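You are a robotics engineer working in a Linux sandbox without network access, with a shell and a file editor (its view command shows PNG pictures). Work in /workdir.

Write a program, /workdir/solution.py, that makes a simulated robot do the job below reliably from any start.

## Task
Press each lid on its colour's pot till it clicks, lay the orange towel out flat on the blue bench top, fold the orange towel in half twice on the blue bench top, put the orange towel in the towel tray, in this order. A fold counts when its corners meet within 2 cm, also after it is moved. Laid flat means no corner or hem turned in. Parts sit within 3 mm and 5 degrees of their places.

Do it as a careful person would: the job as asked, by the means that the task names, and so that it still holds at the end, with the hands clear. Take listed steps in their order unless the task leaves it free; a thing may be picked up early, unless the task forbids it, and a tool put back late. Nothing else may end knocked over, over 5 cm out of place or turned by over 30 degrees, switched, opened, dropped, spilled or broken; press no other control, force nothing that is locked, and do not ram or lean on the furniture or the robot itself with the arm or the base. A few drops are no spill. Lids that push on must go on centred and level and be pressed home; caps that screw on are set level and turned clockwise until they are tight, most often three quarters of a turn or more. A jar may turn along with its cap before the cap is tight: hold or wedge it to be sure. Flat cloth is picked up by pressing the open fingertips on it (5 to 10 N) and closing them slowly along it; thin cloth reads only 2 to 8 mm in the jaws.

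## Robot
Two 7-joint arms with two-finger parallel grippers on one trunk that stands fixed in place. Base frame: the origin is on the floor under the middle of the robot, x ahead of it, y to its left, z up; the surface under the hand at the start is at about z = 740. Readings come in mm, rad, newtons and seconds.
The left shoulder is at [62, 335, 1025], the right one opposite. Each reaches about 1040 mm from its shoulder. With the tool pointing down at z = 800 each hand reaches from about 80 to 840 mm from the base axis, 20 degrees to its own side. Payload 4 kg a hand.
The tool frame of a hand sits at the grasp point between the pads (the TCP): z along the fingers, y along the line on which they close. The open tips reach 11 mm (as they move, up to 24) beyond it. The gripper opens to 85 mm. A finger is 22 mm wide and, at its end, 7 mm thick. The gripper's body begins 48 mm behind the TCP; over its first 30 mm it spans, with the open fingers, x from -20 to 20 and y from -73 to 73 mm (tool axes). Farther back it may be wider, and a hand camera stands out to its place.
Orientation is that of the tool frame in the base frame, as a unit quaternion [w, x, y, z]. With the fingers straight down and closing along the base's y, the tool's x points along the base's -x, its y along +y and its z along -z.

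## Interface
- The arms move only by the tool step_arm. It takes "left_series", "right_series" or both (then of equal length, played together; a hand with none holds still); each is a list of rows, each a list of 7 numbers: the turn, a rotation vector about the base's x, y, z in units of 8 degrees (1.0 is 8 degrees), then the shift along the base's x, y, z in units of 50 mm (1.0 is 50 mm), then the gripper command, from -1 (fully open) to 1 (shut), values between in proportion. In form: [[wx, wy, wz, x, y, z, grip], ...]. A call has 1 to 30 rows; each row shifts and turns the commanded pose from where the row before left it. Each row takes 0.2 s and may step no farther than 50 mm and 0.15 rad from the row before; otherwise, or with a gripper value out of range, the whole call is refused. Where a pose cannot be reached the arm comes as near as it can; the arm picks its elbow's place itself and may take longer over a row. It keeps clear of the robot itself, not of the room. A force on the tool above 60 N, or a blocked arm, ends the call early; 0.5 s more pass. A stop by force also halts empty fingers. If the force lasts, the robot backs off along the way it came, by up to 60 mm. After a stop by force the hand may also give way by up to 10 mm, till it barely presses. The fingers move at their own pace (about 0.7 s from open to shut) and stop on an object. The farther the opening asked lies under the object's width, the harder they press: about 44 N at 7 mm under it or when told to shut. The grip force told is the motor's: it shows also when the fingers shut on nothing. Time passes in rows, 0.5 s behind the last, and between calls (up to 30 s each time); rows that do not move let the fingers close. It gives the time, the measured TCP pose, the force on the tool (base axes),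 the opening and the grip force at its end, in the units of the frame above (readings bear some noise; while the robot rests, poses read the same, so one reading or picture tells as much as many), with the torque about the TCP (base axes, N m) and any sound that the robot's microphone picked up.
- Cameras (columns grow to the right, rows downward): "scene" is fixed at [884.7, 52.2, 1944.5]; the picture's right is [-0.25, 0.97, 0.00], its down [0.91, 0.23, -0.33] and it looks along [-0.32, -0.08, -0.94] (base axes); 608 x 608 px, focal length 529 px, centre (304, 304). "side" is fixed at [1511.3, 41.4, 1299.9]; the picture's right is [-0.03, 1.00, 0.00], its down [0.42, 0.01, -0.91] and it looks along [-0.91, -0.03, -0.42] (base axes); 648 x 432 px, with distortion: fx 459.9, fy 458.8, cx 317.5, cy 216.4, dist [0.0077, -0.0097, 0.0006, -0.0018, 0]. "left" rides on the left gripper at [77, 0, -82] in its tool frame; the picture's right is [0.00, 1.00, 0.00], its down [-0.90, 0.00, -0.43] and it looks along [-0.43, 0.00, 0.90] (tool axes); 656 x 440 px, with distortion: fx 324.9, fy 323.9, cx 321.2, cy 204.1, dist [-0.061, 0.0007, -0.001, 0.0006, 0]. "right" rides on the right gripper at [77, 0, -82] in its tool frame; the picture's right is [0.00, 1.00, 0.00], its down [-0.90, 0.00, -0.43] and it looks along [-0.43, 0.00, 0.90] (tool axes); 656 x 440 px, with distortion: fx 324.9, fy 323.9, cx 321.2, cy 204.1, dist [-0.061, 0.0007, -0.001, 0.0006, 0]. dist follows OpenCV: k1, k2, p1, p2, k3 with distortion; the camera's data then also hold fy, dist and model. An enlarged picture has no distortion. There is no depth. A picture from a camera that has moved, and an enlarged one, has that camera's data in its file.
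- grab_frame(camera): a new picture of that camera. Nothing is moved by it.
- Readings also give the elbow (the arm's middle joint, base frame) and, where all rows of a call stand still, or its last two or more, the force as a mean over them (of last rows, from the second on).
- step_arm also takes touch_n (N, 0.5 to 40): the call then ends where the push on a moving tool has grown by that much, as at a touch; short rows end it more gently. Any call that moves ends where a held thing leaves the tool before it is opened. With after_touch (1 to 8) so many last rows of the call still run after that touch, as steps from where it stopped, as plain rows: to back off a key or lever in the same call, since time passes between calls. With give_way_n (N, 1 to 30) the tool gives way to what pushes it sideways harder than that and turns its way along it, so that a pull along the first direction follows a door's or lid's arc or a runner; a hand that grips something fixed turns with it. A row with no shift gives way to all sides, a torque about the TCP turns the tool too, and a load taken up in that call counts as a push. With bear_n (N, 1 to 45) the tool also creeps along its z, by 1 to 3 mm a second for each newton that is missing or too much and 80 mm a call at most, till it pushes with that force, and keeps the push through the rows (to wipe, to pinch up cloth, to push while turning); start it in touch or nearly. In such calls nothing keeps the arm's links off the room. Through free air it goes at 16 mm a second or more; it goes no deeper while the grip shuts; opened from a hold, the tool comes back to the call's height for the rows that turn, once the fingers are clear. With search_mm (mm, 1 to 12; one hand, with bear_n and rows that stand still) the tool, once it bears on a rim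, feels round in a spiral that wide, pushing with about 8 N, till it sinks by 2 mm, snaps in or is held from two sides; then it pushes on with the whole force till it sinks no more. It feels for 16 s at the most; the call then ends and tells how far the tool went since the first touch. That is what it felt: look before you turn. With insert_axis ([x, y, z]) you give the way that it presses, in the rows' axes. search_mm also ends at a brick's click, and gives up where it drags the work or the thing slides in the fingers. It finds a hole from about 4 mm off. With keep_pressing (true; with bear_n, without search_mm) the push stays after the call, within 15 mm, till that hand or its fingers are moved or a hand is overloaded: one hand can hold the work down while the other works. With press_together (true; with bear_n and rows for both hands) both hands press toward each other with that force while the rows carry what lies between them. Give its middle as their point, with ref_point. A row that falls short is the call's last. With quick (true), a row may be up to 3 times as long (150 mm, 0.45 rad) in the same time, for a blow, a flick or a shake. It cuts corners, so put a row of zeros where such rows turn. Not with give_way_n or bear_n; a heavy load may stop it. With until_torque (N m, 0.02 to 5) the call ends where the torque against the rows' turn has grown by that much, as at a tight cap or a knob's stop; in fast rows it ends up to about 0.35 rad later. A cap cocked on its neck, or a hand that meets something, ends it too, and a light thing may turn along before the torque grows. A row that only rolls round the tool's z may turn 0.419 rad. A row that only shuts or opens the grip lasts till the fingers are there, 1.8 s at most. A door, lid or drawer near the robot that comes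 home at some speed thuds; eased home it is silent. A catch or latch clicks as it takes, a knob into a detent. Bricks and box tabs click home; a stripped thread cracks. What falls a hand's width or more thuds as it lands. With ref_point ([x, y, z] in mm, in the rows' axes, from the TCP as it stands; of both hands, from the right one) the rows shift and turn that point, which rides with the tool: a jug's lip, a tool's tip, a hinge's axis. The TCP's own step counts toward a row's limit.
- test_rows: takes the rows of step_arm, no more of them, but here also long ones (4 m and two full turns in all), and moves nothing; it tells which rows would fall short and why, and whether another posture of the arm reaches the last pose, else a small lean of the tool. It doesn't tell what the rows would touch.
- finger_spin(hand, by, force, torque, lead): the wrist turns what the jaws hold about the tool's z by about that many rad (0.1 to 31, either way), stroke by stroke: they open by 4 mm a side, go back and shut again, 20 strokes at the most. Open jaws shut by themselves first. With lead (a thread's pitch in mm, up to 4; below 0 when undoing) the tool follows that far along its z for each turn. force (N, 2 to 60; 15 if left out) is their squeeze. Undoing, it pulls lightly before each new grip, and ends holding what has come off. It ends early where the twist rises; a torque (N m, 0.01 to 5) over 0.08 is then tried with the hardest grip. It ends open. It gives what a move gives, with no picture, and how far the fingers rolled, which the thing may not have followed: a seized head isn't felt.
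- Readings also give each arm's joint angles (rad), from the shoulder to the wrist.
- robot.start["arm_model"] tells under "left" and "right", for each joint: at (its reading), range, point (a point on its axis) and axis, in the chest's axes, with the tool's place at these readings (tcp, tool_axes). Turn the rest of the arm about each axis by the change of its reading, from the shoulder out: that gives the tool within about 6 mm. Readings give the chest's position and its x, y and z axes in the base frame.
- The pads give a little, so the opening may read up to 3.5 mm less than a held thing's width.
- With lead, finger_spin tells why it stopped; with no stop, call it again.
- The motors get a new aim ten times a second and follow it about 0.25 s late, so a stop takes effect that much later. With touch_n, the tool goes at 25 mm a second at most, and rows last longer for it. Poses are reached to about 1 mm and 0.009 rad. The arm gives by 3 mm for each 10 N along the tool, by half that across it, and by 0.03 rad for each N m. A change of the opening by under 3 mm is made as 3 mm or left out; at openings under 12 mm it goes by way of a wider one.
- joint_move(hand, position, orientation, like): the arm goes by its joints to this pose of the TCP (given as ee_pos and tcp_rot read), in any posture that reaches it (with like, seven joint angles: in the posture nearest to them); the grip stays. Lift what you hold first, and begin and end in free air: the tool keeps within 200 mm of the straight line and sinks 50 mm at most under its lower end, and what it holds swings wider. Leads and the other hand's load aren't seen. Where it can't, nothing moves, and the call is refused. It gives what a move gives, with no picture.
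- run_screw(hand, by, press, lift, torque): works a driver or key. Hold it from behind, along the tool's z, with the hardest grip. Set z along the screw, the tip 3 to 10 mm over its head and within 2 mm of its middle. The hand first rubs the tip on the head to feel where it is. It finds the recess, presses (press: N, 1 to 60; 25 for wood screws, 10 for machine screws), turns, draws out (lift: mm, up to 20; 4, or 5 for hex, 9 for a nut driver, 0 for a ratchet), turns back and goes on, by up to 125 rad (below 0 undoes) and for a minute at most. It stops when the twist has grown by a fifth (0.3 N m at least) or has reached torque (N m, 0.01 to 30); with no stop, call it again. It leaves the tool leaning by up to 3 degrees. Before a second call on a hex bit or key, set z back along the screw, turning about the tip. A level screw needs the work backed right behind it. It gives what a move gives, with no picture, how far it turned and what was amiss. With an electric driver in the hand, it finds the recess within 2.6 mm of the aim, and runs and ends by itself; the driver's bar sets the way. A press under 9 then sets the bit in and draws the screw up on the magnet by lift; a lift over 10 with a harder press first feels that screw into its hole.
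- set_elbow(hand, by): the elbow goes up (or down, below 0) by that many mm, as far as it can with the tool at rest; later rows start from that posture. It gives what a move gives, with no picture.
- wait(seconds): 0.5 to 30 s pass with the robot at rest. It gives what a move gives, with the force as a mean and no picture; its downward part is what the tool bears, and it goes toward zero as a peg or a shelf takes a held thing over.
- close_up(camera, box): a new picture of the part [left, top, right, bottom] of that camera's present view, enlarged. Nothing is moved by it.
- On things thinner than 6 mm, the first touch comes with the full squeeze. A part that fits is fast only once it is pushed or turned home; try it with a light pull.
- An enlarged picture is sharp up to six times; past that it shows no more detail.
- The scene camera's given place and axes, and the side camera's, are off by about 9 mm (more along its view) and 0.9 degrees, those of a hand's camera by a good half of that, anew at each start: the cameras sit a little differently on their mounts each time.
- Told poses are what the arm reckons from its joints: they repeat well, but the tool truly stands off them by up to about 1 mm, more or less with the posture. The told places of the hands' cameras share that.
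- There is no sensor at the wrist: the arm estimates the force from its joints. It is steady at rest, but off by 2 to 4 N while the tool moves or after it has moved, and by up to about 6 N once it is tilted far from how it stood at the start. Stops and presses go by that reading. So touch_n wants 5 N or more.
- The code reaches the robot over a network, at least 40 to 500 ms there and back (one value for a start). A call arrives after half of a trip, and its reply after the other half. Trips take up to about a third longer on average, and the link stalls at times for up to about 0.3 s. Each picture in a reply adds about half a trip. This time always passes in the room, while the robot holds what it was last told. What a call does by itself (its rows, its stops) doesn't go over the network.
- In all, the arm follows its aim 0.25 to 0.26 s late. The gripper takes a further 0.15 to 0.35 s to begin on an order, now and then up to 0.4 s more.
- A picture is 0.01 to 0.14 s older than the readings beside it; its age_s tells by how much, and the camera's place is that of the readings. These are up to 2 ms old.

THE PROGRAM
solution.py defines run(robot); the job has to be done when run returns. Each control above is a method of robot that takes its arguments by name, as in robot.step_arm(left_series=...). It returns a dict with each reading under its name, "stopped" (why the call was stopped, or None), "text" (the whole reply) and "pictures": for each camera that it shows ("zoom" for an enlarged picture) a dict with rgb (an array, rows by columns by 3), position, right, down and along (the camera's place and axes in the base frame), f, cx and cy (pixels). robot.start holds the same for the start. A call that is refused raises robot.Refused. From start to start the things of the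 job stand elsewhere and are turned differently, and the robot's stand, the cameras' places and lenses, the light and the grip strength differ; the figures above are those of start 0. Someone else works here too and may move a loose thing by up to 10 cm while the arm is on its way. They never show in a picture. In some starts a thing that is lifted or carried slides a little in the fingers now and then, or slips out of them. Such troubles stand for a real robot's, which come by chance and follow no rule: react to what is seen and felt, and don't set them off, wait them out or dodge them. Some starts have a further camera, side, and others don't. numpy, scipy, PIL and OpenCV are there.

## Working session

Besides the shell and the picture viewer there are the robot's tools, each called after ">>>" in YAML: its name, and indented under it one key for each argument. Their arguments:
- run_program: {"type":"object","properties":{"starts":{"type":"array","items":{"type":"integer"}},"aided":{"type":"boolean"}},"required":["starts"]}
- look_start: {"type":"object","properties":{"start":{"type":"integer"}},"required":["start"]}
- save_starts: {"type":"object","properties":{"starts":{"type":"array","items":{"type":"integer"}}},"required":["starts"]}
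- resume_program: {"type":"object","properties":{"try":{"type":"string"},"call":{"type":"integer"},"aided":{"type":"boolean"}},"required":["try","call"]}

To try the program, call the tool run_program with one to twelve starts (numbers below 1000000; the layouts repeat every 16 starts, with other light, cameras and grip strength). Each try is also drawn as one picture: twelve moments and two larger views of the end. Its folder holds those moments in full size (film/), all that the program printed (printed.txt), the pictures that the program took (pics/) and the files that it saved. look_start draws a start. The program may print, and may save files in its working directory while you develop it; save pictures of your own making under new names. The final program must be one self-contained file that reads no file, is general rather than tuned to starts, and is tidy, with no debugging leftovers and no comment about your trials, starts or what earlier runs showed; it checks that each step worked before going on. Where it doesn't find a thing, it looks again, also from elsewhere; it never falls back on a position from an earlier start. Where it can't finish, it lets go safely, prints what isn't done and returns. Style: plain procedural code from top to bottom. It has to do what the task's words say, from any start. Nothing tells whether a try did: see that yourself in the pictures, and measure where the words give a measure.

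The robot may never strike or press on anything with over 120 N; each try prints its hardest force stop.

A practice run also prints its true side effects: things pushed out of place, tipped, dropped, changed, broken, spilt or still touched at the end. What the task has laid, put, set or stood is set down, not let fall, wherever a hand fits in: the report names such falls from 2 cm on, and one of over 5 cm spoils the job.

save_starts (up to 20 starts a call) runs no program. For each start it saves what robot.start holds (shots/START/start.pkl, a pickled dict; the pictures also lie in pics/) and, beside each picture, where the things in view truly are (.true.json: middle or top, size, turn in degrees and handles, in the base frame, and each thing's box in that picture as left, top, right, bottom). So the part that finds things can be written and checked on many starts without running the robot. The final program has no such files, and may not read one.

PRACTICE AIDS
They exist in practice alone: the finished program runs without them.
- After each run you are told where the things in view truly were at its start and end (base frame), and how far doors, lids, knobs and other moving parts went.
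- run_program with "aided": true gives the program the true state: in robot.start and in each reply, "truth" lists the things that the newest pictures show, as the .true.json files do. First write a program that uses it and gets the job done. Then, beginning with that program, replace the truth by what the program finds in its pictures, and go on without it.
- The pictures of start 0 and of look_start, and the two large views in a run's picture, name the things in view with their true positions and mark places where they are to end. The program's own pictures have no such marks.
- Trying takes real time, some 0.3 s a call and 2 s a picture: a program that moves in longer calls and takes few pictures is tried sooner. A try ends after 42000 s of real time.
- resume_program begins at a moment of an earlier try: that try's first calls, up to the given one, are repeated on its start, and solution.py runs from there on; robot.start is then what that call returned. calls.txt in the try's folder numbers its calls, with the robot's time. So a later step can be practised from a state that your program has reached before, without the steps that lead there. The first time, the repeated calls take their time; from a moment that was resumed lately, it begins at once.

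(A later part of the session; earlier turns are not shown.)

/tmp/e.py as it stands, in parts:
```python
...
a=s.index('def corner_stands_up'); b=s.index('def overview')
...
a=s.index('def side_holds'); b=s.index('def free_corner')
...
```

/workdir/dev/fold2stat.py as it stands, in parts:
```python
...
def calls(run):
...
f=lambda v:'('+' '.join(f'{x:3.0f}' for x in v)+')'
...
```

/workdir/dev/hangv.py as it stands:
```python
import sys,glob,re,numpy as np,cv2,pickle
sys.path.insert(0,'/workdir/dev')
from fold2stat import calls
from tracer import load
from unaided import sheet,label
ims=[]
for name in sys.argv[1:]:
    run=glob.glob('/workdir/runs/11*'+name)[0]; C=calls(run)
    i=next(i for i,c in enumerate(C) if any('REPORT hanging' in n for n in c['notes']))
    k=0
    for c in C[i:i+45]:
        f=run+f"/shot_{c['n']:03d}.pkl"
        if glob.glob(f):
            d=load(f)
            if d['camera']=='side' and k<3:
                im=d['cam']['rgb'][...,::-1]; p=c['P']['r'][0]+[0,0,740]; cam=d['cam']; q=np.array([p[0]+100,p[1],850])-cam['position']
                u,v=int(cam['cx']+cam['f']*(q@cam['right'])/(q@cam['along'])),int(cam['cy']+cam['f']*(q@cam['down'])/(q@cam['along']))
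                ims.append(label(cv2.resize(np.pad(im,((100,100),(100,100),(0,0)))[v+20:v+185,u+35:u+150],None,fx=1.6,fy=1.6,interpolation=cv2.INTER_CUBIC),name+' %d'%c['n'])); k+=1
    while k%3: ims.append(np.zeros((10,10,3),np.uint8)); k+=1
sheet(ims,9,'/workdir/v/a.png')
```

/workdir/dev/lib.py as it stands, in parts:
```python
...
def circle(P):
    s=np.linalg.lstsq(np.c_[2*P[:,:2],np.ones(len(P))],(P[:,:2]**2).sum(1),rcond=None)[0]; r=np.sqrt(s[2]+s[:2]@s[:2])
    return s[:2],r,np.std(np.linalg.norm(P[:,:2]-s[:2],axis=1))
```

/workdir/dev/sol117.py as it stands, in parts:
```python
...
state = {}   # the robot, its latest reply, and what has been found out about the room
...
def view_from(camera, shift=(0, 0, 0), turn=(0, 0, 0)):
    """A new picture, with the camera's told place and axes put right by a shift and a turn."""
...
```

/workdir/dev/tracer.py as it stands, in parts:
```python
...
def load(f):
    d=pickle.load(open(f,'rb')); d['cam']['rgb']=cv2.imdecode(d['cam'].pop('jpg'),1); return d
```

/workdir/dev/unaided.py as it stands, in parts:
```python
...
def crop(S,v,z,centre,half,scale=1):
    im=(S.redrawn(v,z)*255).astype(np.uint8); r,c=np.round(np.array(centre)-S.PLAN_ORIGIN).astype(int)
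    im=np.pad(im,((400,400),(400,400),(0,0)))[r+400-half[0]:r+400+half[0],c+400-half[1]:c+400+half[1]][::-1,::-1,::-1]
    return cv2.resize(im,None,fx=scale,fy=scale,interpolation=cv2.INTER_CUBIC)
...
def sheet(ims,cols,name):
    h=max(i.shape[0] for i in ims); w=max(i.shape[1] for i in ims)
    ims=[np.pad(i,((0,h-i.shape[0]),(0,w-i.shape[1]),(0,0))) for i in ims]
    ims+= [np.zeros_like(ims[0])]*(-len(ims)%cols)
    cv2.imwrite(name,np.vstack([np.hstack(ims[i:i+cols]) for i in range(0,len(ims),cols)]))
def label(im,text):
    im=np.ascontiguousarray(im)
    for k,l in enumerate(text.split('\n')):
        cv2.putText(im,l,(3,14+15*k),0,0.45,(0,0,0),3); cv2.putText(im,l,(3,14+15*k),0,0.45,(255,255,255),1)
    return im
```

View /workdir/v/a.png

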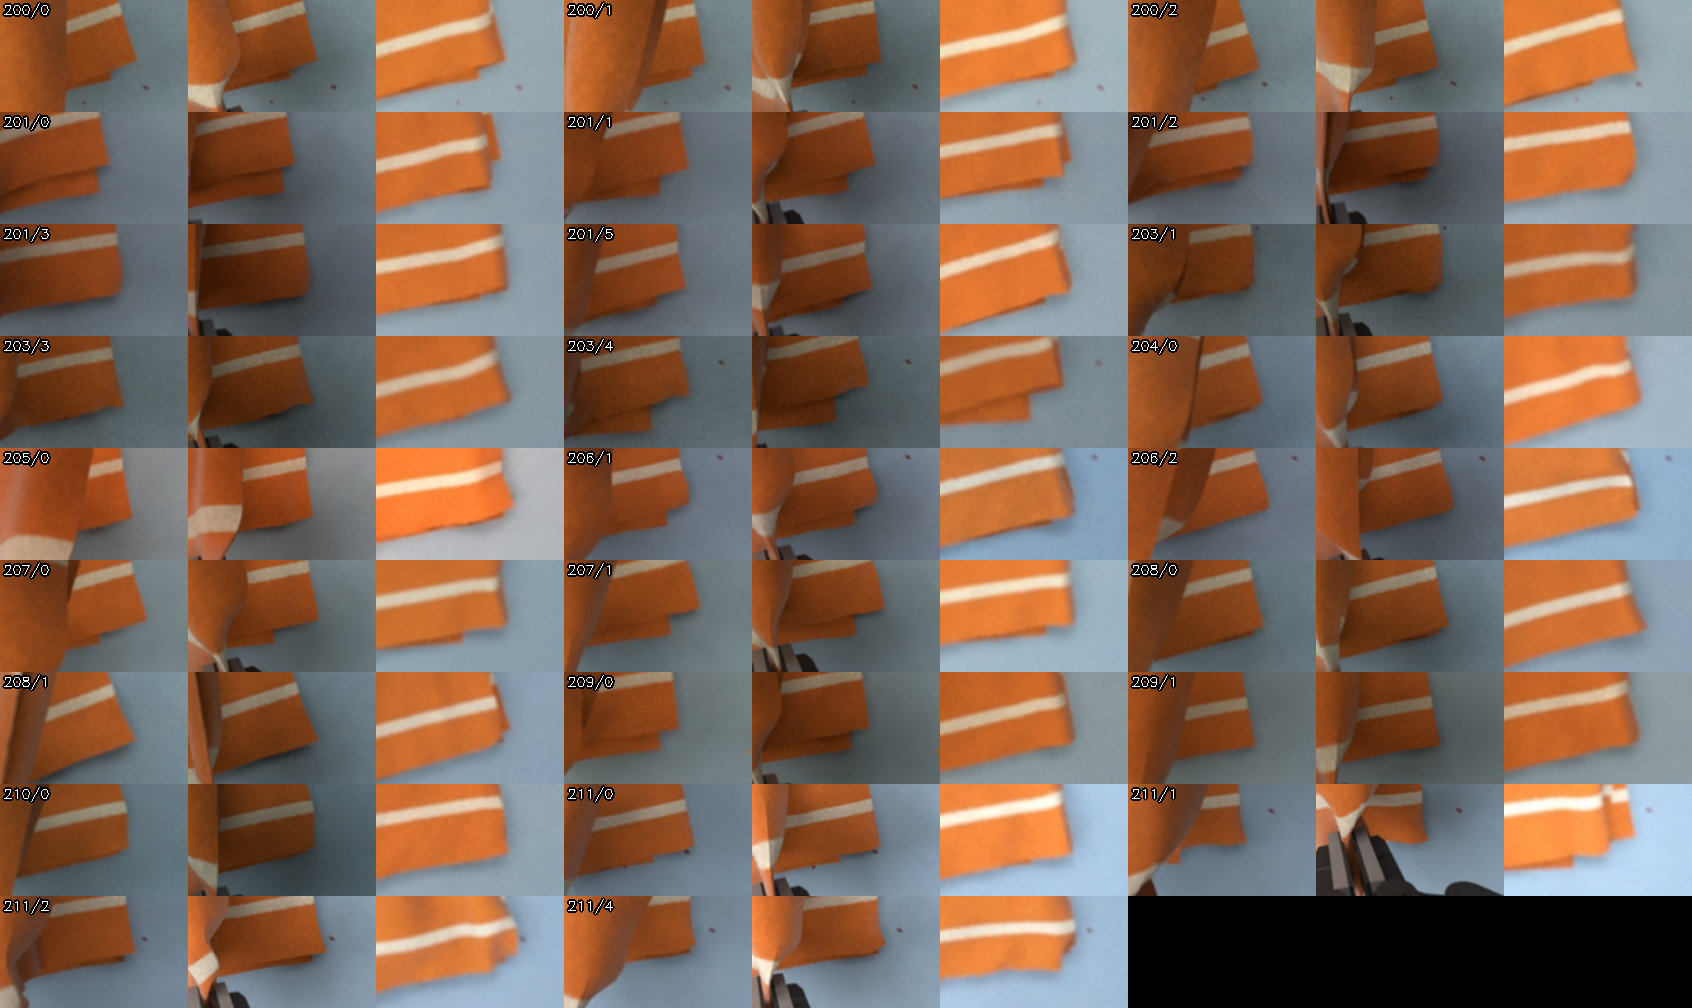

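```bash
cd /workdir && sed -i "s#glob.glob('/workdir/runs/11\*'+name)\[0\]#sorted(glob.glob('/workdir/runs/11[2-6]*'+name))[0]#" dev/hangv.py && python3 dev/hangv.py 138 139 140 141 143 144 146 151 152 153 155 163; python3 - <<'E'
import sys,glob,numpy as np
sys.path.insert(0,'/workdir/dev')
from fold2stat import calls,f
# t-b through the stations of the lay-down
for run in sorted(glob.glob('/workdir/runs/11[2-6]*')):
    C=calls(run); top=None
    for i,c in enumerate(C):
        if any(n=='STAGE flat' for n in c['notes']): top=set(np.argsort(c['tw'][:,0])[:2])
        if any(n=='STAGE fold1' for n in c['notes']):
            o=c['tw']; R=set(np.argsort(o[:,1])[:2]); T=(R&top).pop(); B=(R-top).pop(); t=(top-R).pop(); b=({0,1,2,3}-R-top).pop()
            line=run[-3:]+' f1 '+f(o[t]-o[b]); on=False; seq=[]
            for d in C[i+1:]:
                N=' '.join(d['notes']); o=d['tw']
                if 'LOST' in N or 'STAGE fold2' in N: break
                if 'REPORT hanging' in N: on=True
                if on and 'REPORT' in N and len(seq)<4: seq.append(f"h{d['P']['r'][0][2]:.0f} "+f(o[t]-o[b])+f" z{o[b][2]:.0f}")
            if seq and run[14:17]!='113': print(line,*seq)
E
```

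```text
138 f1 ( -2   0   1) h308 ( -3  14  -2) z26 h199 ( -3   6   0) z3 h107 ( -2   6   0) z3 h35 ( -3   7  -2) z4
139 f1 ( -2   4   1) h309 ( -7  28   0) z28 h198 ( -7  10   0) z1 h108 ( -7  11   0) z1 h35 ( -7  12   0) z1
140 f1 ( -2   3   3) h308 (  3  11   5) z27 h198 ( -6  12   0) z1 h107 ( -6  12   0) z1 h36 ( -6  12  -1) z2
141 f1 ( -3   0   1) h308 (-13  14   3) z32 h199 (-24  19 -20) z22 h109 (-25  19 -22) z24 h36 (-21  20 -20) z22
143 f1 ( -3   2   1) h308 (-10  -8  12) z23 h198 (-22  26   2) z1 h109 (-24  25   1) z1 h35 (-23  26   1) z1
144 f1 ( -2   2   1) h308 ( -8  -1   5) z20 h198 ( -7  10   0) z1 h110 ( -7   9  -1) z2 h34 ( -7   8   0) z2
144 f1 ( -3  -1   2) h308 ( -5  18   3) z22 h198 ( -6  14  -1) z2 h108 ( -6  13  -1) z2 h35 ( -6  13  -2) z3
146 f1 ( -1  -2   2) h309 (  2  15  54) z6 h198 ( 36 130   0) z1 h107 ( 36 131   1) z1 h35 ( 37 131   0) z1
151 f1 ( -2   2   2) h307 (  0   5   1) z21 h198 ( -5  20   0) z1 h109 ( -6  20   0) z1 h36 ( -6  20  -2) z3
152 f1 ( -8   2   1) h309 ( 10   6  -3) z36 h198 ( -8  21   0) z1 h108 ( -8  21   0) z1 h36 ( -8  21  -2) z3
153 f1 (-10 -10   0) h308 (  2  11  16) z25 h198 (-10  32   0) z1 h108 (-11  31   0) z1 h35 (-11  33   0) z1
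155 f1 ( -4   5   1) h309 ( -9  57   1) z20 h197 ( -8  31   1) z1 h107 ( -8  28   1) z1 h36 (-12  28   0) z1
168 f1 ( -5   2   2) h308 ( -6   0   0) z28 h198 (-20   3  -4) z5 h107 (-23   4  -3) z4 h35 (-22   3  -3) z4
169 f1 ( -3   1   2) h308 ( -1   6  -1) z24 h199 ( -5   7  -6) z7 h107 ( -6   6  -5) z6 h35 ( -5   6  -5) z6
169 f1 (  0   3   3) h307 ( -5   3   2) z18 h197 ( -4   5  -4) z5 h108 ( -4   6  -3) z4 h36 ( -4   4  -5) z6
170 f1 ( -4  -1   2) h308 (-10  11   5) z29 h198 (-11  11  -3) z4 h108 (-11  13  -3) z4 h35 (-11  14  -3) z4
170 f1 ( -6   4   7) h308 (-12  -3  -1) z27 h198 (-10  10  -9) z10 h108 (-10  11  -9) z10 h35 (-10  11  -7) z8
171 f1 ( -6  -2   0) h309 (  1  -4  12) z25 h197 ( -5  21   1) z1 h108 ( -7  21   1) z1 h35 ( -7  21   1) z1
171 f1 ( -4  -5   0) h309 (-37  -2  33) z1 h197 (-39  57  16) z1 h108 (-36  59  16) z1 h35 (-26  64  17) z1
172 f1 ( -3   5   4) h309 ( -9   4   7) z19 h197 (-10   8  -5) z6 h107 (-11   8  -5) z6 h35 (-10   9  -4) z5
172 f1 ( -3   7   1) h309 (-13   3   2) z35 h197 (-23  20  -1) z2 h109 (-24  17  -2) z3 h34 (-24  16  -2) z3
173 f1 ( 17  18  -8) h308 ( 22 -10 -17) z30 h198 ( 18  -6   2) z1 h108 ( 18  -7   2) z1 h35 ( 17  -6   3) z1
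174 f1 ( -5   2   4) h309 ( -5   3   2) z25 h197 ( -7   6  -5) z6 h108 ( -8   6  -5) z6 h36 ( -8   6  -3) z4
174 f1 (  6  -6  17) h308 ( -6  28  12) z23 h197 (  2  15   0) z1 h108 (  2  15   0) z1 h35 (  1  15   0) z1
176 f1 ( -2   3   1) h308 ( -2  21   3) z22 h198 ( -8  20   2) z1 h107 ( -9  18   2) z1 h35 (-10  19   2) z1
177 f1 ( -3  -1   1) h308 ( -6   0  10) z22 h197 ( -9  35   0) z1 h107 (-11  34   0) z1 h36 (-12  34  -2) z3
177 f1 ( -3  -3   1) h308 (-14  10  13) z24 h197 ( -8  22  -5) z6 h108 (-11  22  -5) z6 h35 (-12  22  -4) z5
178 f1 (  0   3   2) h309 ( -7  29  -3) z22 h197 (  1   3  -1) z2 h107 (  1   2  -1) z2 h34 (  1   3  -1) z2
178 f1 (  1   2   1) h307 ( -1   2   2) z17 h198 ( -2   6  -1) z2 h107 ( -2   5  -1) z2 h35 ( -2   6   0) z1
179 f1 ( -6  -4   2) h308 (-12  17  -5) z29 h198 ( -9   6 -10) z11 h108 ( -9   7 -10) z11 h35 ( -8   7 -11) z12
179 f1 ( -6   5   3) h308 (-20  27   3) z21 h198 (-25  14   1) z5 h108 (-26  15   1) z5 h35 (-25  16   3) z1
180 f1 ( -8   2   3) h309 (-13  -4  16) z11
181 f1 ( -5   1   1) h308 ( -2   1  -2) z26 h198 ( -2   4  -2) z4 h108 ( -3   4  -2) z4 h39 ( -4   5  -3) z4
182 f1 ( -2  -5  14) h308 (-31  21  40) z8 h198 (-37  47  -2) z3 h107 (-39  48  -1) z2 h40 (-37  48  -1) z2
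183 f1 ( -6   0   3) h308 ( -6   1   0) z24 h198 (-10   6  -2) z3 h108 (-10   7  -2) z3 h40 (-12   8  -1) z2
184 f1 ( -7   0   2) h308 ( -2  14  -1) z27 h198 (  2  10  -4) z5 h107 (  4  10  -4) z5 h39 (  3  10  -3) z4
185 f1 ( -3  -1   2) h309 ( -2   1   1) z24 h197 (-16  10  -3) z4 h108 (-15  10  -3) z4 h39 (-16   9  -2) z3
186 f1 (  5  -6  14) h308 ( -7  25  16) z22 h198 ( -3  29 -12) z13 h107 (  0  28 -12) z13 h39 ( -1  29  -9) z10
187 f1 ( -3   2   5) h308 ( -3  24   9) z22 h197 ( -2  16   0) z1 h108 ( -3  15   0) z1 h40 ( -2  15   0) z1
190 f1 ( -3   3   6) h309 ( -5   7   1) z23 h196 ( -7   4  -4) z5 h108 ( -7   5  -4) z5 h40 ( -8   5  -2) z3
191 f1 (  4   6   5) h309 ( -2   6  -1) z27 h198 (  1   4  -5) z6 h108 (  1   4  -5) z6 h40 (  1   4  -4) z5
```

View /workdir/v/a.png

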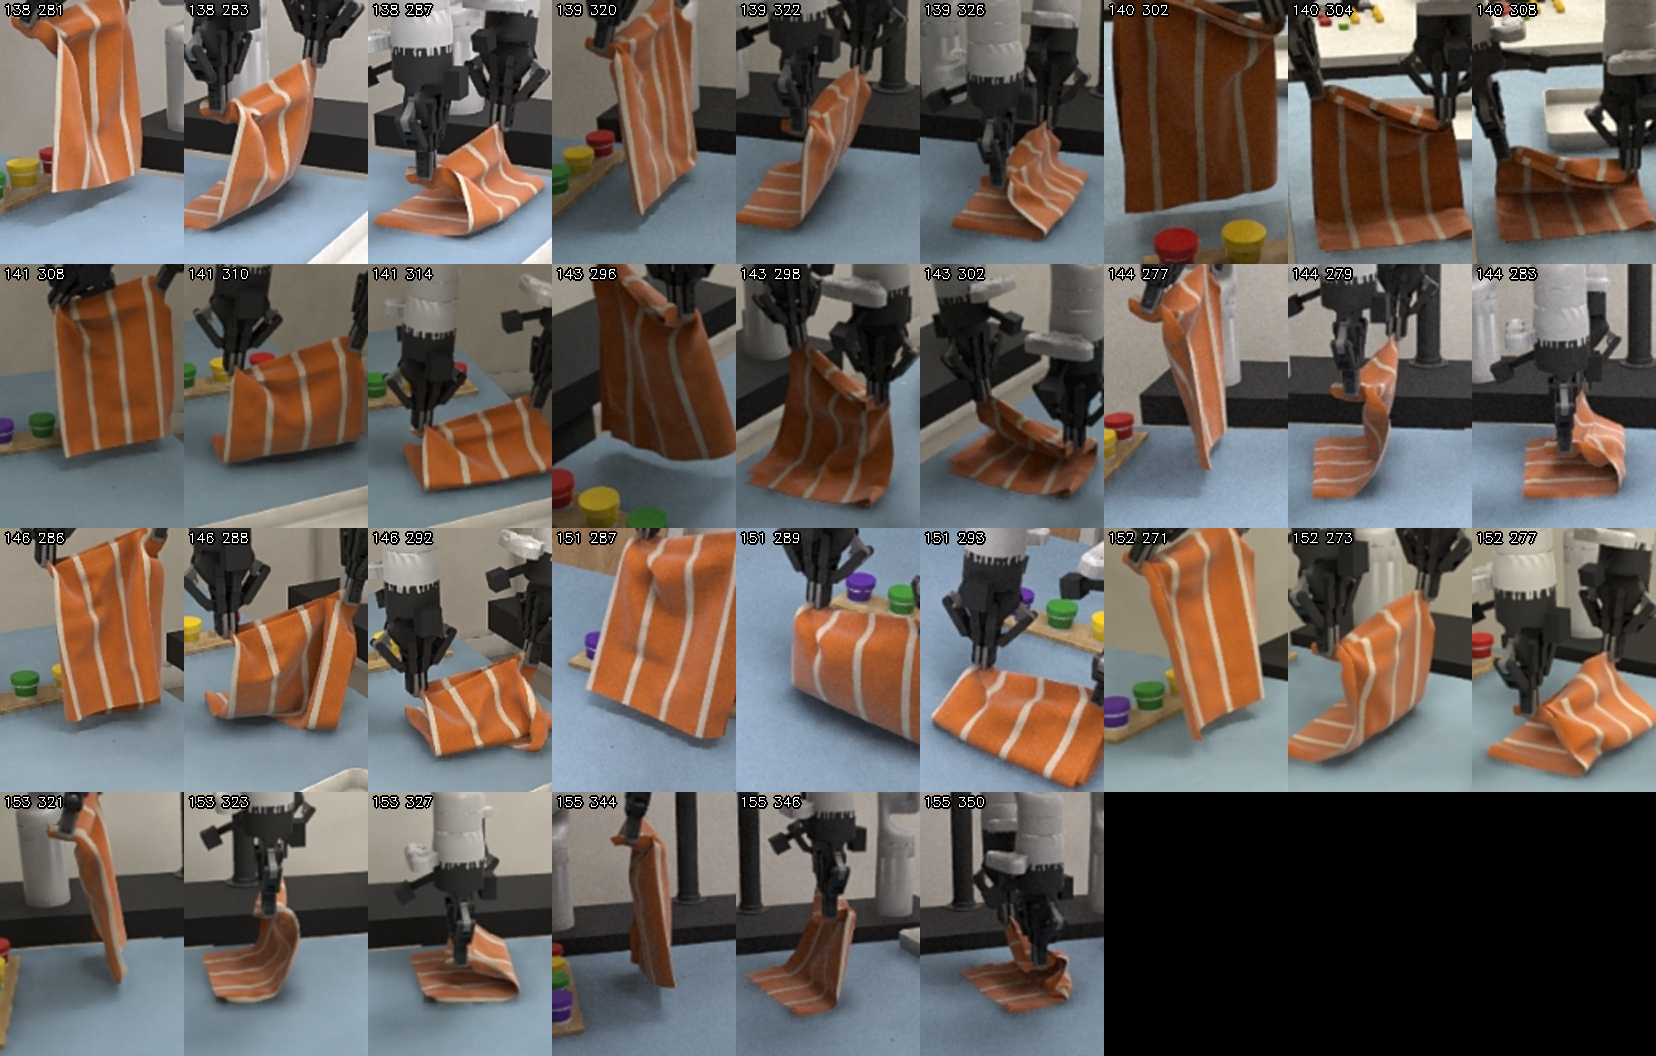

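```bash
cd /workdir && cat > dev/lookv.py <<'E'
import sys,glob,re,numpy as np,cv2,pickle
sys.path.insert(0,'/workdir/dev')
from fold2stat import calls
from tracer import load
from unaided import sheet,label,crop
import sol117 as S
def vw(f):
    d=load(f); j=d['cam']
    class R:
        def grab_frame(s,camera): return {'pictures':{camera:j}}
    S.state['robot']=R(); h=d['camera']
    tool=S.Rotation.from_quat(np.roll(d['state'][h+'_tcp_rot'],-1)).as_matrix(); m=d['mount'][h]
    return dict(S.view_from('x',tool@m[:3],tool@m[3:]),tool=tool),d
def looks(g):
  for run in sorted(glob.glob('/workdir/runs/'+g)):
    C=calls(run); top=None
    for i,c in enumerate(C):
        if any(n=='STAGE flat' for n in c['notes']): top=set(np.argsort(c['tw'][:,0])[:2])
        if any(n=='STAGE fold1' for n in c['notes']):
            o=c['tw']; R=set(np.argsort(o[:,1])[:2]); t=(top-R).pop(); b=({0,1,2,3}-R-top).pop(); L=[]
            for d in C[i+1:]:
                N=' '.join(d['notes'])
                if 'LOST' in N or 'STAGE fold2' in N: break
                if d['head'].startswith('view_from<snap<free_corner'): L.append((run+f"/shot_{d['n']:03d}.pkl",d['tw'][t],d['tw'][b]))
            if L: yield run,L
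if __name__=='__main__':
    ims=[]
    for run,L in looks(sys.argv[1]):
        f,t,b=L[-1]; v,d=vw(f); c=b[:2]+[5,30]; k=2
        im=np.ascontiguousarray(crop(S,v,742,c,(42,50),k))
        for p,col in((t,(0,0,0)),(b,(255,255,255))):
            q=(np.round(c)-p[:2]+[41,49])*k; cv2.circle(im,(int(q[1]),int(q[0])),3,col,1)
        ims.append(label(im,f"{run[-3:]} {np.round(t-b).astype(int).tolist()}"))
    sheet(ims,9,'/workdir/v/a.png')
E
python3 dev/lookv.py '11[2346]*'
```

```text
(no output)
```

View /workdir/v/a.png

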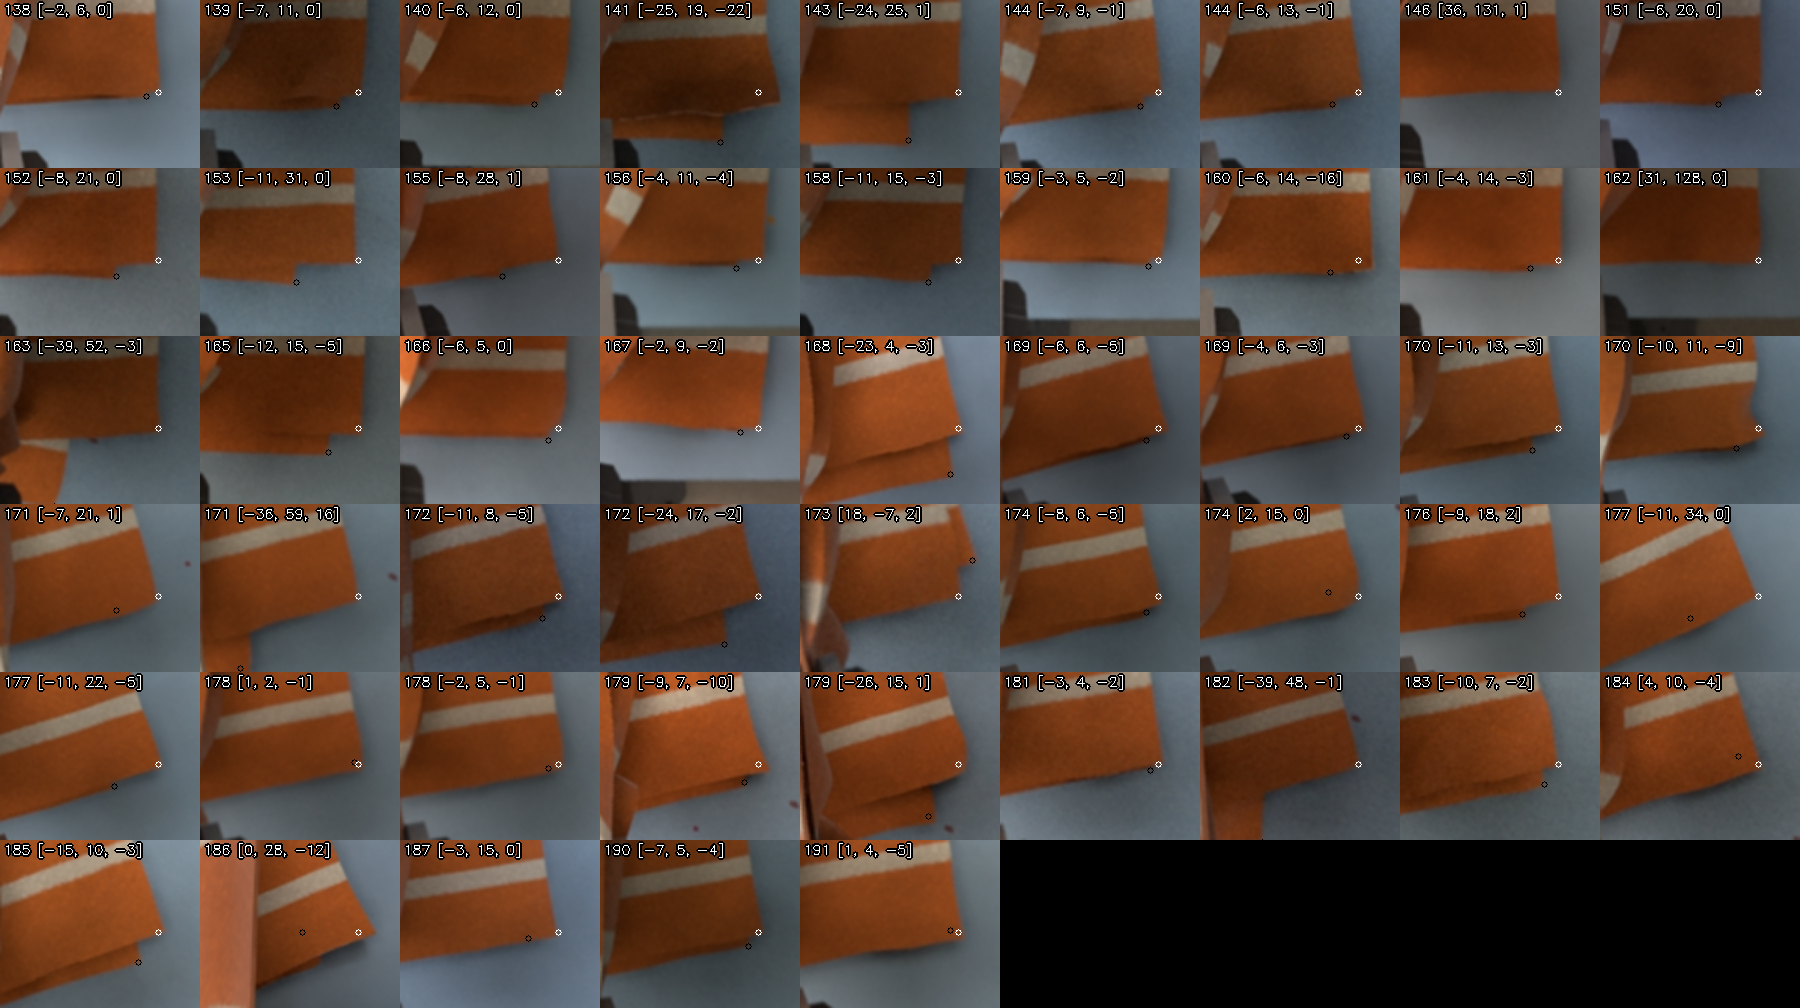

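```bash
cd /workdir && ls && cat src/70_fold.py
```

```text
build.py
dev
pics
runs
shots
solution.py
src
src_028
src_037
src_038
src_052
src_056
src_064
src_067
src_079
src_080
src_095
src_097
src_108
src_112
src_113
src_114
src_116
src_117
src_old1
start0
v


# ---------------------------------------------------------------- folding it and putting it away

FOLDED_ONCE = np.array([TOWEL_WIDTH, TOWEL_LENGTH / 2])
FOLDED_TWICE = np.array([TOWEL_LENGTH / 2, TOWEL_WIDTH / 2])
GRIP_MARGIN = 20.0                   # between a hold on a crease and the towel's edge
EDGE_DEPTH = 43.0                    # how far in from its side the folded towel is held
TWO_HEMS = 3.4                       # the least that the jaws read with a full fold of both layers in them
TOWEL_TIME = 3600.0                  # seconds after which no fresh attempt at the towel is begun

# Ways to leave a hold, as steps outward, upward and in the opening: tipping its ridge over, or letting it sink.
TIPPING = ((5, 0, 10), (10, 1, 20), (15, 2, 30), (22, 5, 30), (29, 9, 30), (34, 16, 30), (36, 32, 30), (36, 60, 30))
SINKING = ((4, 0, 10), (9, 0, 20), (14, 0, 30), (19, 0, 40), (19, 4, 40), (19, 12, 40), (19, 24, 40), (19, 40, 40))

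# The way of the holds in the second fold, to the left and in height, with a look between its stretches.
FOLD_PATH = (((-148, 264), (-24, 238), (20, 216), (62, 172)), ((94, 134), (92, 126), (56, 82)), ((26, 45), (-11, 14)))
SWERVE = (np.array([42.0, -20.0]), 12.0)   # how the stiff first crease shifts and turns the half that is laid down

# The way of the hold into the tray: its place along and across the tray, its height, and how the towel then lies turned.
TRAY_PATH = ((-76, -90, 62, 50), (-68, -30, 44, 42), (-45, 35, 34, 30), (10, 59, 30, 10), (66, 60, 28, -4), (78, 60, 13, -6))


def neatly_folded(shape, sizes, slack=0):
    """Whether the layers lie on each other so well that they cover hardly more than one of them does."""
    excess = shape["sizes"] - sizes
    faults = [*(-excess - 20), *(excess - 5), *(shape["ends"] - 15), *(shape["gaps"] - 14), 4 * shape["stray"] - 16]
    return max(faults) < slack


def corners_meet(plan):
    """Whether the four corners of the twice folded towel lie within 2 cm of each other.

    Where they do not, they make steps in its outline, or one layer sticks out and widens the hems' end.
    """
    shape = shape_of(plan)
    points = plan["outline"] @ np.column_stack([shape["along"], left_of(shape["along"])])
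    end = points[points[:, 0] < points[:, 0].min() + 50]
    stack = end[end[:, 1] < end[:, 1].min() + 60]
    steps = length(stack[np.argmin(stack @ [5, 1])] - stack[np.argmin(stack @ [1, 5])])
    wider = max(0.0, np.ptp(end[:, 1]) - FOLDED_TWICE[1] - 1)
    note('meet', round(steps, 1), round(np.ptp(end[:, 1]), 1))  #dev
    return neatly_folded(shape, FOLDED_TWICE, 18) and wider < 4 and steps + 2 * wider < 23.5


def leave_holds(ways):
    """Lets go with each hand by its steps, in its outward direction."""
    tracks = [[leant_out(hand, shifted(aim[hand], [*(way * outward), rise], opening)) for way, rise, opening in steps]
              for hand, (outward, steps) in ways.items()]
    move(*[dict(zip(ways, poses)) for poses in zip(*tracks)])
    report('released')  #dev


def take_middle(plan, shape):
    """Pinches the flat towel at both ends of its middle line; tells whether it has them.

    The stripe near that line serves as a mark, which each hand finds again from close by.
    """
    along, line = shape["along"], left_of(shape["along"])
    ends = {hand: shape["centre"] + SIDE[hand] * line * (TOWEL_WIDTH / 2 - GRIP_MARGIN) for hand in HANDS}
    to_stripe = np.mean([on_stripe(plan, end, along) - end for end in ends.values()], axis=0)

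    def grips():
        return {hand: (end, -along, -SIDE[hand] * line) for hand, end in ends.items()}

    hover(pressing_poses(grips(), PINCH_OPENING))
    seen = {hand: plan_of(snap(hand)) for hand in HANDS}
    if not all(undisturbed(plan, close_plan) for close_plan in seen.values()):
        return False
    note('middle', np.round(to_stripe, 1), [np.round(on_stripe(seen[hand], end + to_stripe, along) - to_stripe - end, 1) for hand, end in ends.items()])  #dev
    ends = {hand: on_stripe(seen[hand], end + to_stripe, along) - to_stripe for hand, end in ends.items()}
    return pinch(grips(), 8)


def fold_across(plan):
    """Folds the flat towel hem to hem, with the crease away from the robot; gives its plan."""
    for _ in range(3):
        shape = shape_of(plan)
        if not lies_flat(shape):
            break
        if take_middle(plan, shape):
            toward_left_arm = np.clip(-20 - state["middle"], 0, max(0, state["half width"] - 167))
            crease, span = strip_place(max(232, 560 - state["near"]), toward_left_arm), held_line()[1]
            path = laying_path(crease, heading(0), TOWEL_LENGTH / 2 - 8)
            hoist(path[0][0], path[0][1] + 18, span, 90)
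            carry(both_holding(*path[0], span), {"rows": 3}, step=20)
            carry(*[both_holding(*station, span) for station in path[1:]], step=18)
            leave_holds(dict.fromkeys(HANDS, (heading(0), TIPPING)))
            return overview(430, crease - [100, 0])
        plan = overview()
    raise Lost


def sweep_poses(hand, edge, inward, depth, yaw, pile):
    """Poses that keep a fingertip `depth` in from an edge, on cloth `pile` high, while the other sweeps in on the bench.

    The hand leans along the edge only where its reach demands it, as the lowest layer slips under a slanting fingertip.
    """
    along, widest = left_of(inward), min(depth + 16, OPEN)
    for slant in sorted(range(-40, 41, 2), key=abs):
        poses = []
        for width in np.linspace(widest, 0, round(widest / 4) + 1):
            tilt = min(6, np.degrees(np.arctan(pile / (width + 7))))
            at = tips_pose(edge + (depth - width / 2) * inward, 0, yaw, width, slant * along + tilt * inward)
            poses.append(shifted(at, [0, 0, 11 * (np.sin(np.radians(abs(slant))) - np.sin(np.radians(length(at[3:5])))) - 2]))
        if all(within_reach(hand, at) for at in (shifted(poses[0], [0, 0, 45]), shifted(poses[-1], [0, 0, EASING]))):
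            return poses
    raise Lost


def sweep(tracks):
    """Follows the tracks from the height at which the fingertips touched, pressing; all hands shut together."""
    rises = {hand: [0, 0, aim[hand][2] - track[0][2]] for hand, track in tracks.items()}
    legs = [{hand: shifted(track[max(0, len(track) - left)], rises[hand]) for hand, track in tracks.items()}
            for left in range(max(map(len, tracks.values())) - 1, 0, -1)]
    move({"rows": 4}, *legs, bear_n=10)


def holds_all_layers(hand, inward, thickest):
    """Whether the hand squeezes its cloth flat and has left no layer lying on the bench outside its fingers."""
    outside_fingers = patch(fingertips(hand)[:2], unit(tool_axes(aim[hand])[:2, 0]), range(-2, 13, 2), -inward, range(18, 27, 2))
    seen = share(plan_of(snap(hand)), "orange", outside_fingers)
    note('layers', hand, thickness(hand), round(seen, 2))  #dev
    return has_cloth(hand) and thickness(hand) < thickest and seen < 0.3


def take_edges(plan, edges, line, thickest):
    """Takes all layers of the towel at an edge with each hand and lifts them a little; tells whether it has them.

    Loose layers do not follow a pinch from above, so one fingertip pins them and the other sweeps them up against it.
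    """
    empty = list(edges)
    for count in range(3):
        hover({hand: sweep_poses(hand, *edges[hand])[0] for hand in empty})
        seen = {hand: plan_of(snap(hand), BENCH + 3) for hand in empty}
        if plan and not count and not all(undisturbed(plan, close_plan) for close_plan in seen.values()):
            return False
        if "right" in edges and not count:
            note('edge was', np.round(edges['right'][0], 1))  #dev
            edges["right"] = (edge_near(seen["right"], *edges["right"][:2], 20), *edges["right"][1:])
            note('edge is', np.round(edges['right'][0], 1))  #dev
        tracks = {hand: sweep_poses(hand, *edges[hand]) for hand in empty}
        touch_down({hand: tracks[hand][0] for hand in empty}, 12)
        report('down')  #dev
        sweep(tracks)
        report('shut')  #dev
        ease_up({hand: (edges[hand][0], None, -SIDE[hand] * line) for hand in empty}, thickest)
        move({hand: leant_out(hand, shifted(aim[hand], [0, 0, BENCH + 32 - fingertips(hand)[2]])) for hand in edges}, step=10)
        report('eased')  #dev
        empty = [hand for hand in edges if not holds_all_layers(hand, edges[hand][1], thickest + 0.7 + count)]
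        if not empty:
            return True
        move({hand: shifted(aim[hand], [0, 0, -24]) for hand in edges}, step=10)
        for hand in empty if count < 2 else edges:
            leave_holds({hand: (-edges[hand][1], SINKING)})
            move({hand: press_ridge(hand, -edges[hand][1])}, step=20)
    return False


def press_ridge(hand, outward):
    """Presses down what is left of a hold on an edge, from where the hand has left it; gives a pose to rise to."""
    above = shifted(aim[hand], 14 * outward)
    low = shifted(above, [0, 0, BENCH + 1 - fingertips(hand)[2]])
    move({hand: shifted(aim[hand], [*(8 * outward), -16])}, {hand: shifted(low, [0, 0, 5]), "step": 6},
         {hand: low}, {"rows": 2}, step=20)
    note('press', reading(hand, 'ft_force'), fingertips(hand))  #dev
    report('pressed')  #dev
    return above


def turned(vector, angle):
    return vector[0] * heading(angle) + vector[1] * heading(angle + 90)


def side_holds(holds, corner, angle, way, height):
    """Poses that hold the towel's side `way` to the left of where it would lie with its corner at that place and angle."""
    places = {hand: corner + turned(hold + [0, way], angle) for hand, hold in holds.items()}
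    return kept_apart(places, lambda hand, lean: holding(hand, places[hand], height, -SIDE[hand] * heading(angle), lean))


def free_corner(expected, angle):
    """Place and angle of the hems' corner of the lower half, as the right hand sees it past the cloth that it holds."""
    plan = plan_of(snap("right"))
    start, line, scatter = fit_line(np.array([edge_near(plan, expected + way * heading(angle), heading(angle + 90), 70)
                                              for way in (40, 60, 80, 100)]))
    on_side = start + (expected - start) @ line * line
    corner = edge_near(plan, on_side + 20 * left_of(line), line, 40) - 20 * left_of(line)
    note('corner', np.round(corner), round(angle_of(line), 1), round(scatter, 1))  #dev
    return (corner, angle_of(line)) if scatter < 3 and line @ heading(angle) > 0.94 else (expected, angle)


def lay_doubled(holds, start, start_angle):
    """Lays the hanging towel's lower half down to the left, then comes back and puts the held corners on the free ones."""
    corner, angle = np.array([start[0], state["middle"] - 17]), 0
    way = FOLD_PATH[0][0][0]
    carry(*[side_holds(holds, start + part * (corner + [0, way] - start), (1 - part) * start_angle, 0, 40 + part * 242)
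            for part in np.linspace(0.2, 1, 5)], {"rows": 3}, step=30)
    report('hanging')  #dev
    for index, stations in enumerate(FOLD_PATH):
        if index == 1:
            corner, angle = corner + SWERVE[0], SWERVE[1]
        if index:
            corner, angle = free_corner(corner, angle)
        carry(*[side_holds(holds, corner, angle, *station) for station in stations], step=16)
        report('station')  #dev
    leave_holds({"right": (heading(angle - 90), SINKING)})
    above = press_ridge("right", heading(angle - 90))
    leave_holds({"left": (heading(angle), TIPPING)})
    move({"right": above}, step=20)
    report('after press')  #dev
    return corner + turned(FOLDED_TWICE / 2, angle)


def fold_again(plan):
    """Folds the doubled towel side to side, with the crease to the left; gives its plan."""
    for count in range(4):
        shape = shape_of(plan)
        if not neatly_folded(shape, FOLDED_ONCE, 20 if count else 5):
            break
        angle = wrap(angle_of(shape["along"]) + 90, 180)
        line, across = heading(angle), heading(angle + 90)
        hem, crease = (nearest(shape["corners"], shape["centre"] + way * line - 110 * across, 200) for way in (-100, 100))
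        edges = {"right": (hem + 14 * line, across, EDGE_DEPTH, angle + 180, 2),
                 "left": (crease + (GRIP_MARGIN + 6) * across, heading(angle + 188), 22, angle + 98, 2)}
        if take_edges(None if count else plan, edges, line, 5.4):
            if thickness("right") < TWO_HEMS:
                let_go(HANDS)
                break
            hem = edges["right"][0] - 14 * line
            holds = {hand: turned(fingertips(hand)[:2] - hem, -angle) for hand in HANDS}
            plan = overview(400, lay_doubled(holds, hem, angle))
            note('STAGE fold2')  #dev
            if corners_meet(plan) and hem_heights(shape_of(plan)).max() < 17.5:
                return plan
            break
        plan = overview(430, shape["centre"])
    raise Lost


def draw_into_tray(angle):
    """Draws the held towel, which lies at that angle, over the bench and the tray's rim; hanging, its layers would part."""
    centre, along, _ = state["tray"]
    tray_angle = angle_of(along)
    start = np.array([*turned(fingertips("left")[:2] - centre, -tray_angle), 30, angle - tray_angle])
    at_wall = np.array([min(-72, start[0] / 2 - 33), -165, 58, 50])
    carry(*[{"left": holding("left", centre + turned(place, tray_angle), height, -heading(tray_angle + turn))}
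            for *place, height, turn in ((2 * start + at_wall) / 3, at_wall, *TRAY_PATH)], step=14)
    report('laid')  #dev
    leave_holds({"left": (along, SINKING)})


def put_in_tray(plan):
    """Takes the folded towel into the tray by the corner where its creases meet, and checks that it lies there as neatly."""
    find_tray([state["tray"][0]] + tray_spots())
    for count in range(4):
        shape = shape_of(plan)
        along, angle = shape["along"], angle_of(shape["along"])
        edge = nearest(shape["corners"], shape["centre"] + turned(FOLDED_TWICE / 2, angle), 200) - 27 * left_of(along)
        if take_edges(None if count else plan, {"left": (edge, -along, 32, angle + 90, 4)}, along, 12):
            draw_into_tray(angle)
            plan = overview(400, state["tray"][0], BENCH + 12)
            if corners_meet(plan) and max(outside("tray", point) for point in plan["outline"]) < 3:
                return
            break
        plan = overview(400, shape["centre"])
        if not corners_meet(plan):
            break
    raise Lost


def see_to_towel():
    """Spreads, folds and puts away the towel, beginning again wherever a step has gone wrong."""
    find_free_strip()
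    state["deadline"] = state["reply"]["time"] + TOWEL_TIME
    stacked = False
    while state["reply"]["time"] < state["deadline"]:
        plan = spread_towel(stacked)
        tell("The towel lies flat.")
        note('STAGE flat')  #dev
        try:
            plan = fold_across(plan)
            note('STAGE fold1')  #dev
            plan = fold_again(plan)
            tell("The towel is folded twice, and its corners meet.")
            put_in_tray(plan)
            note('STAGE tray')  #dev
            return
        except Lost:
            note('LOST', __import__('traceback').format_exc().split('File')[-2:])  #dev
            tell("That did not come out neatly; the towel is spread again.")
            put_down()
            stacked = True
    raise Trouble("the towel did not come out neatly folded")
```

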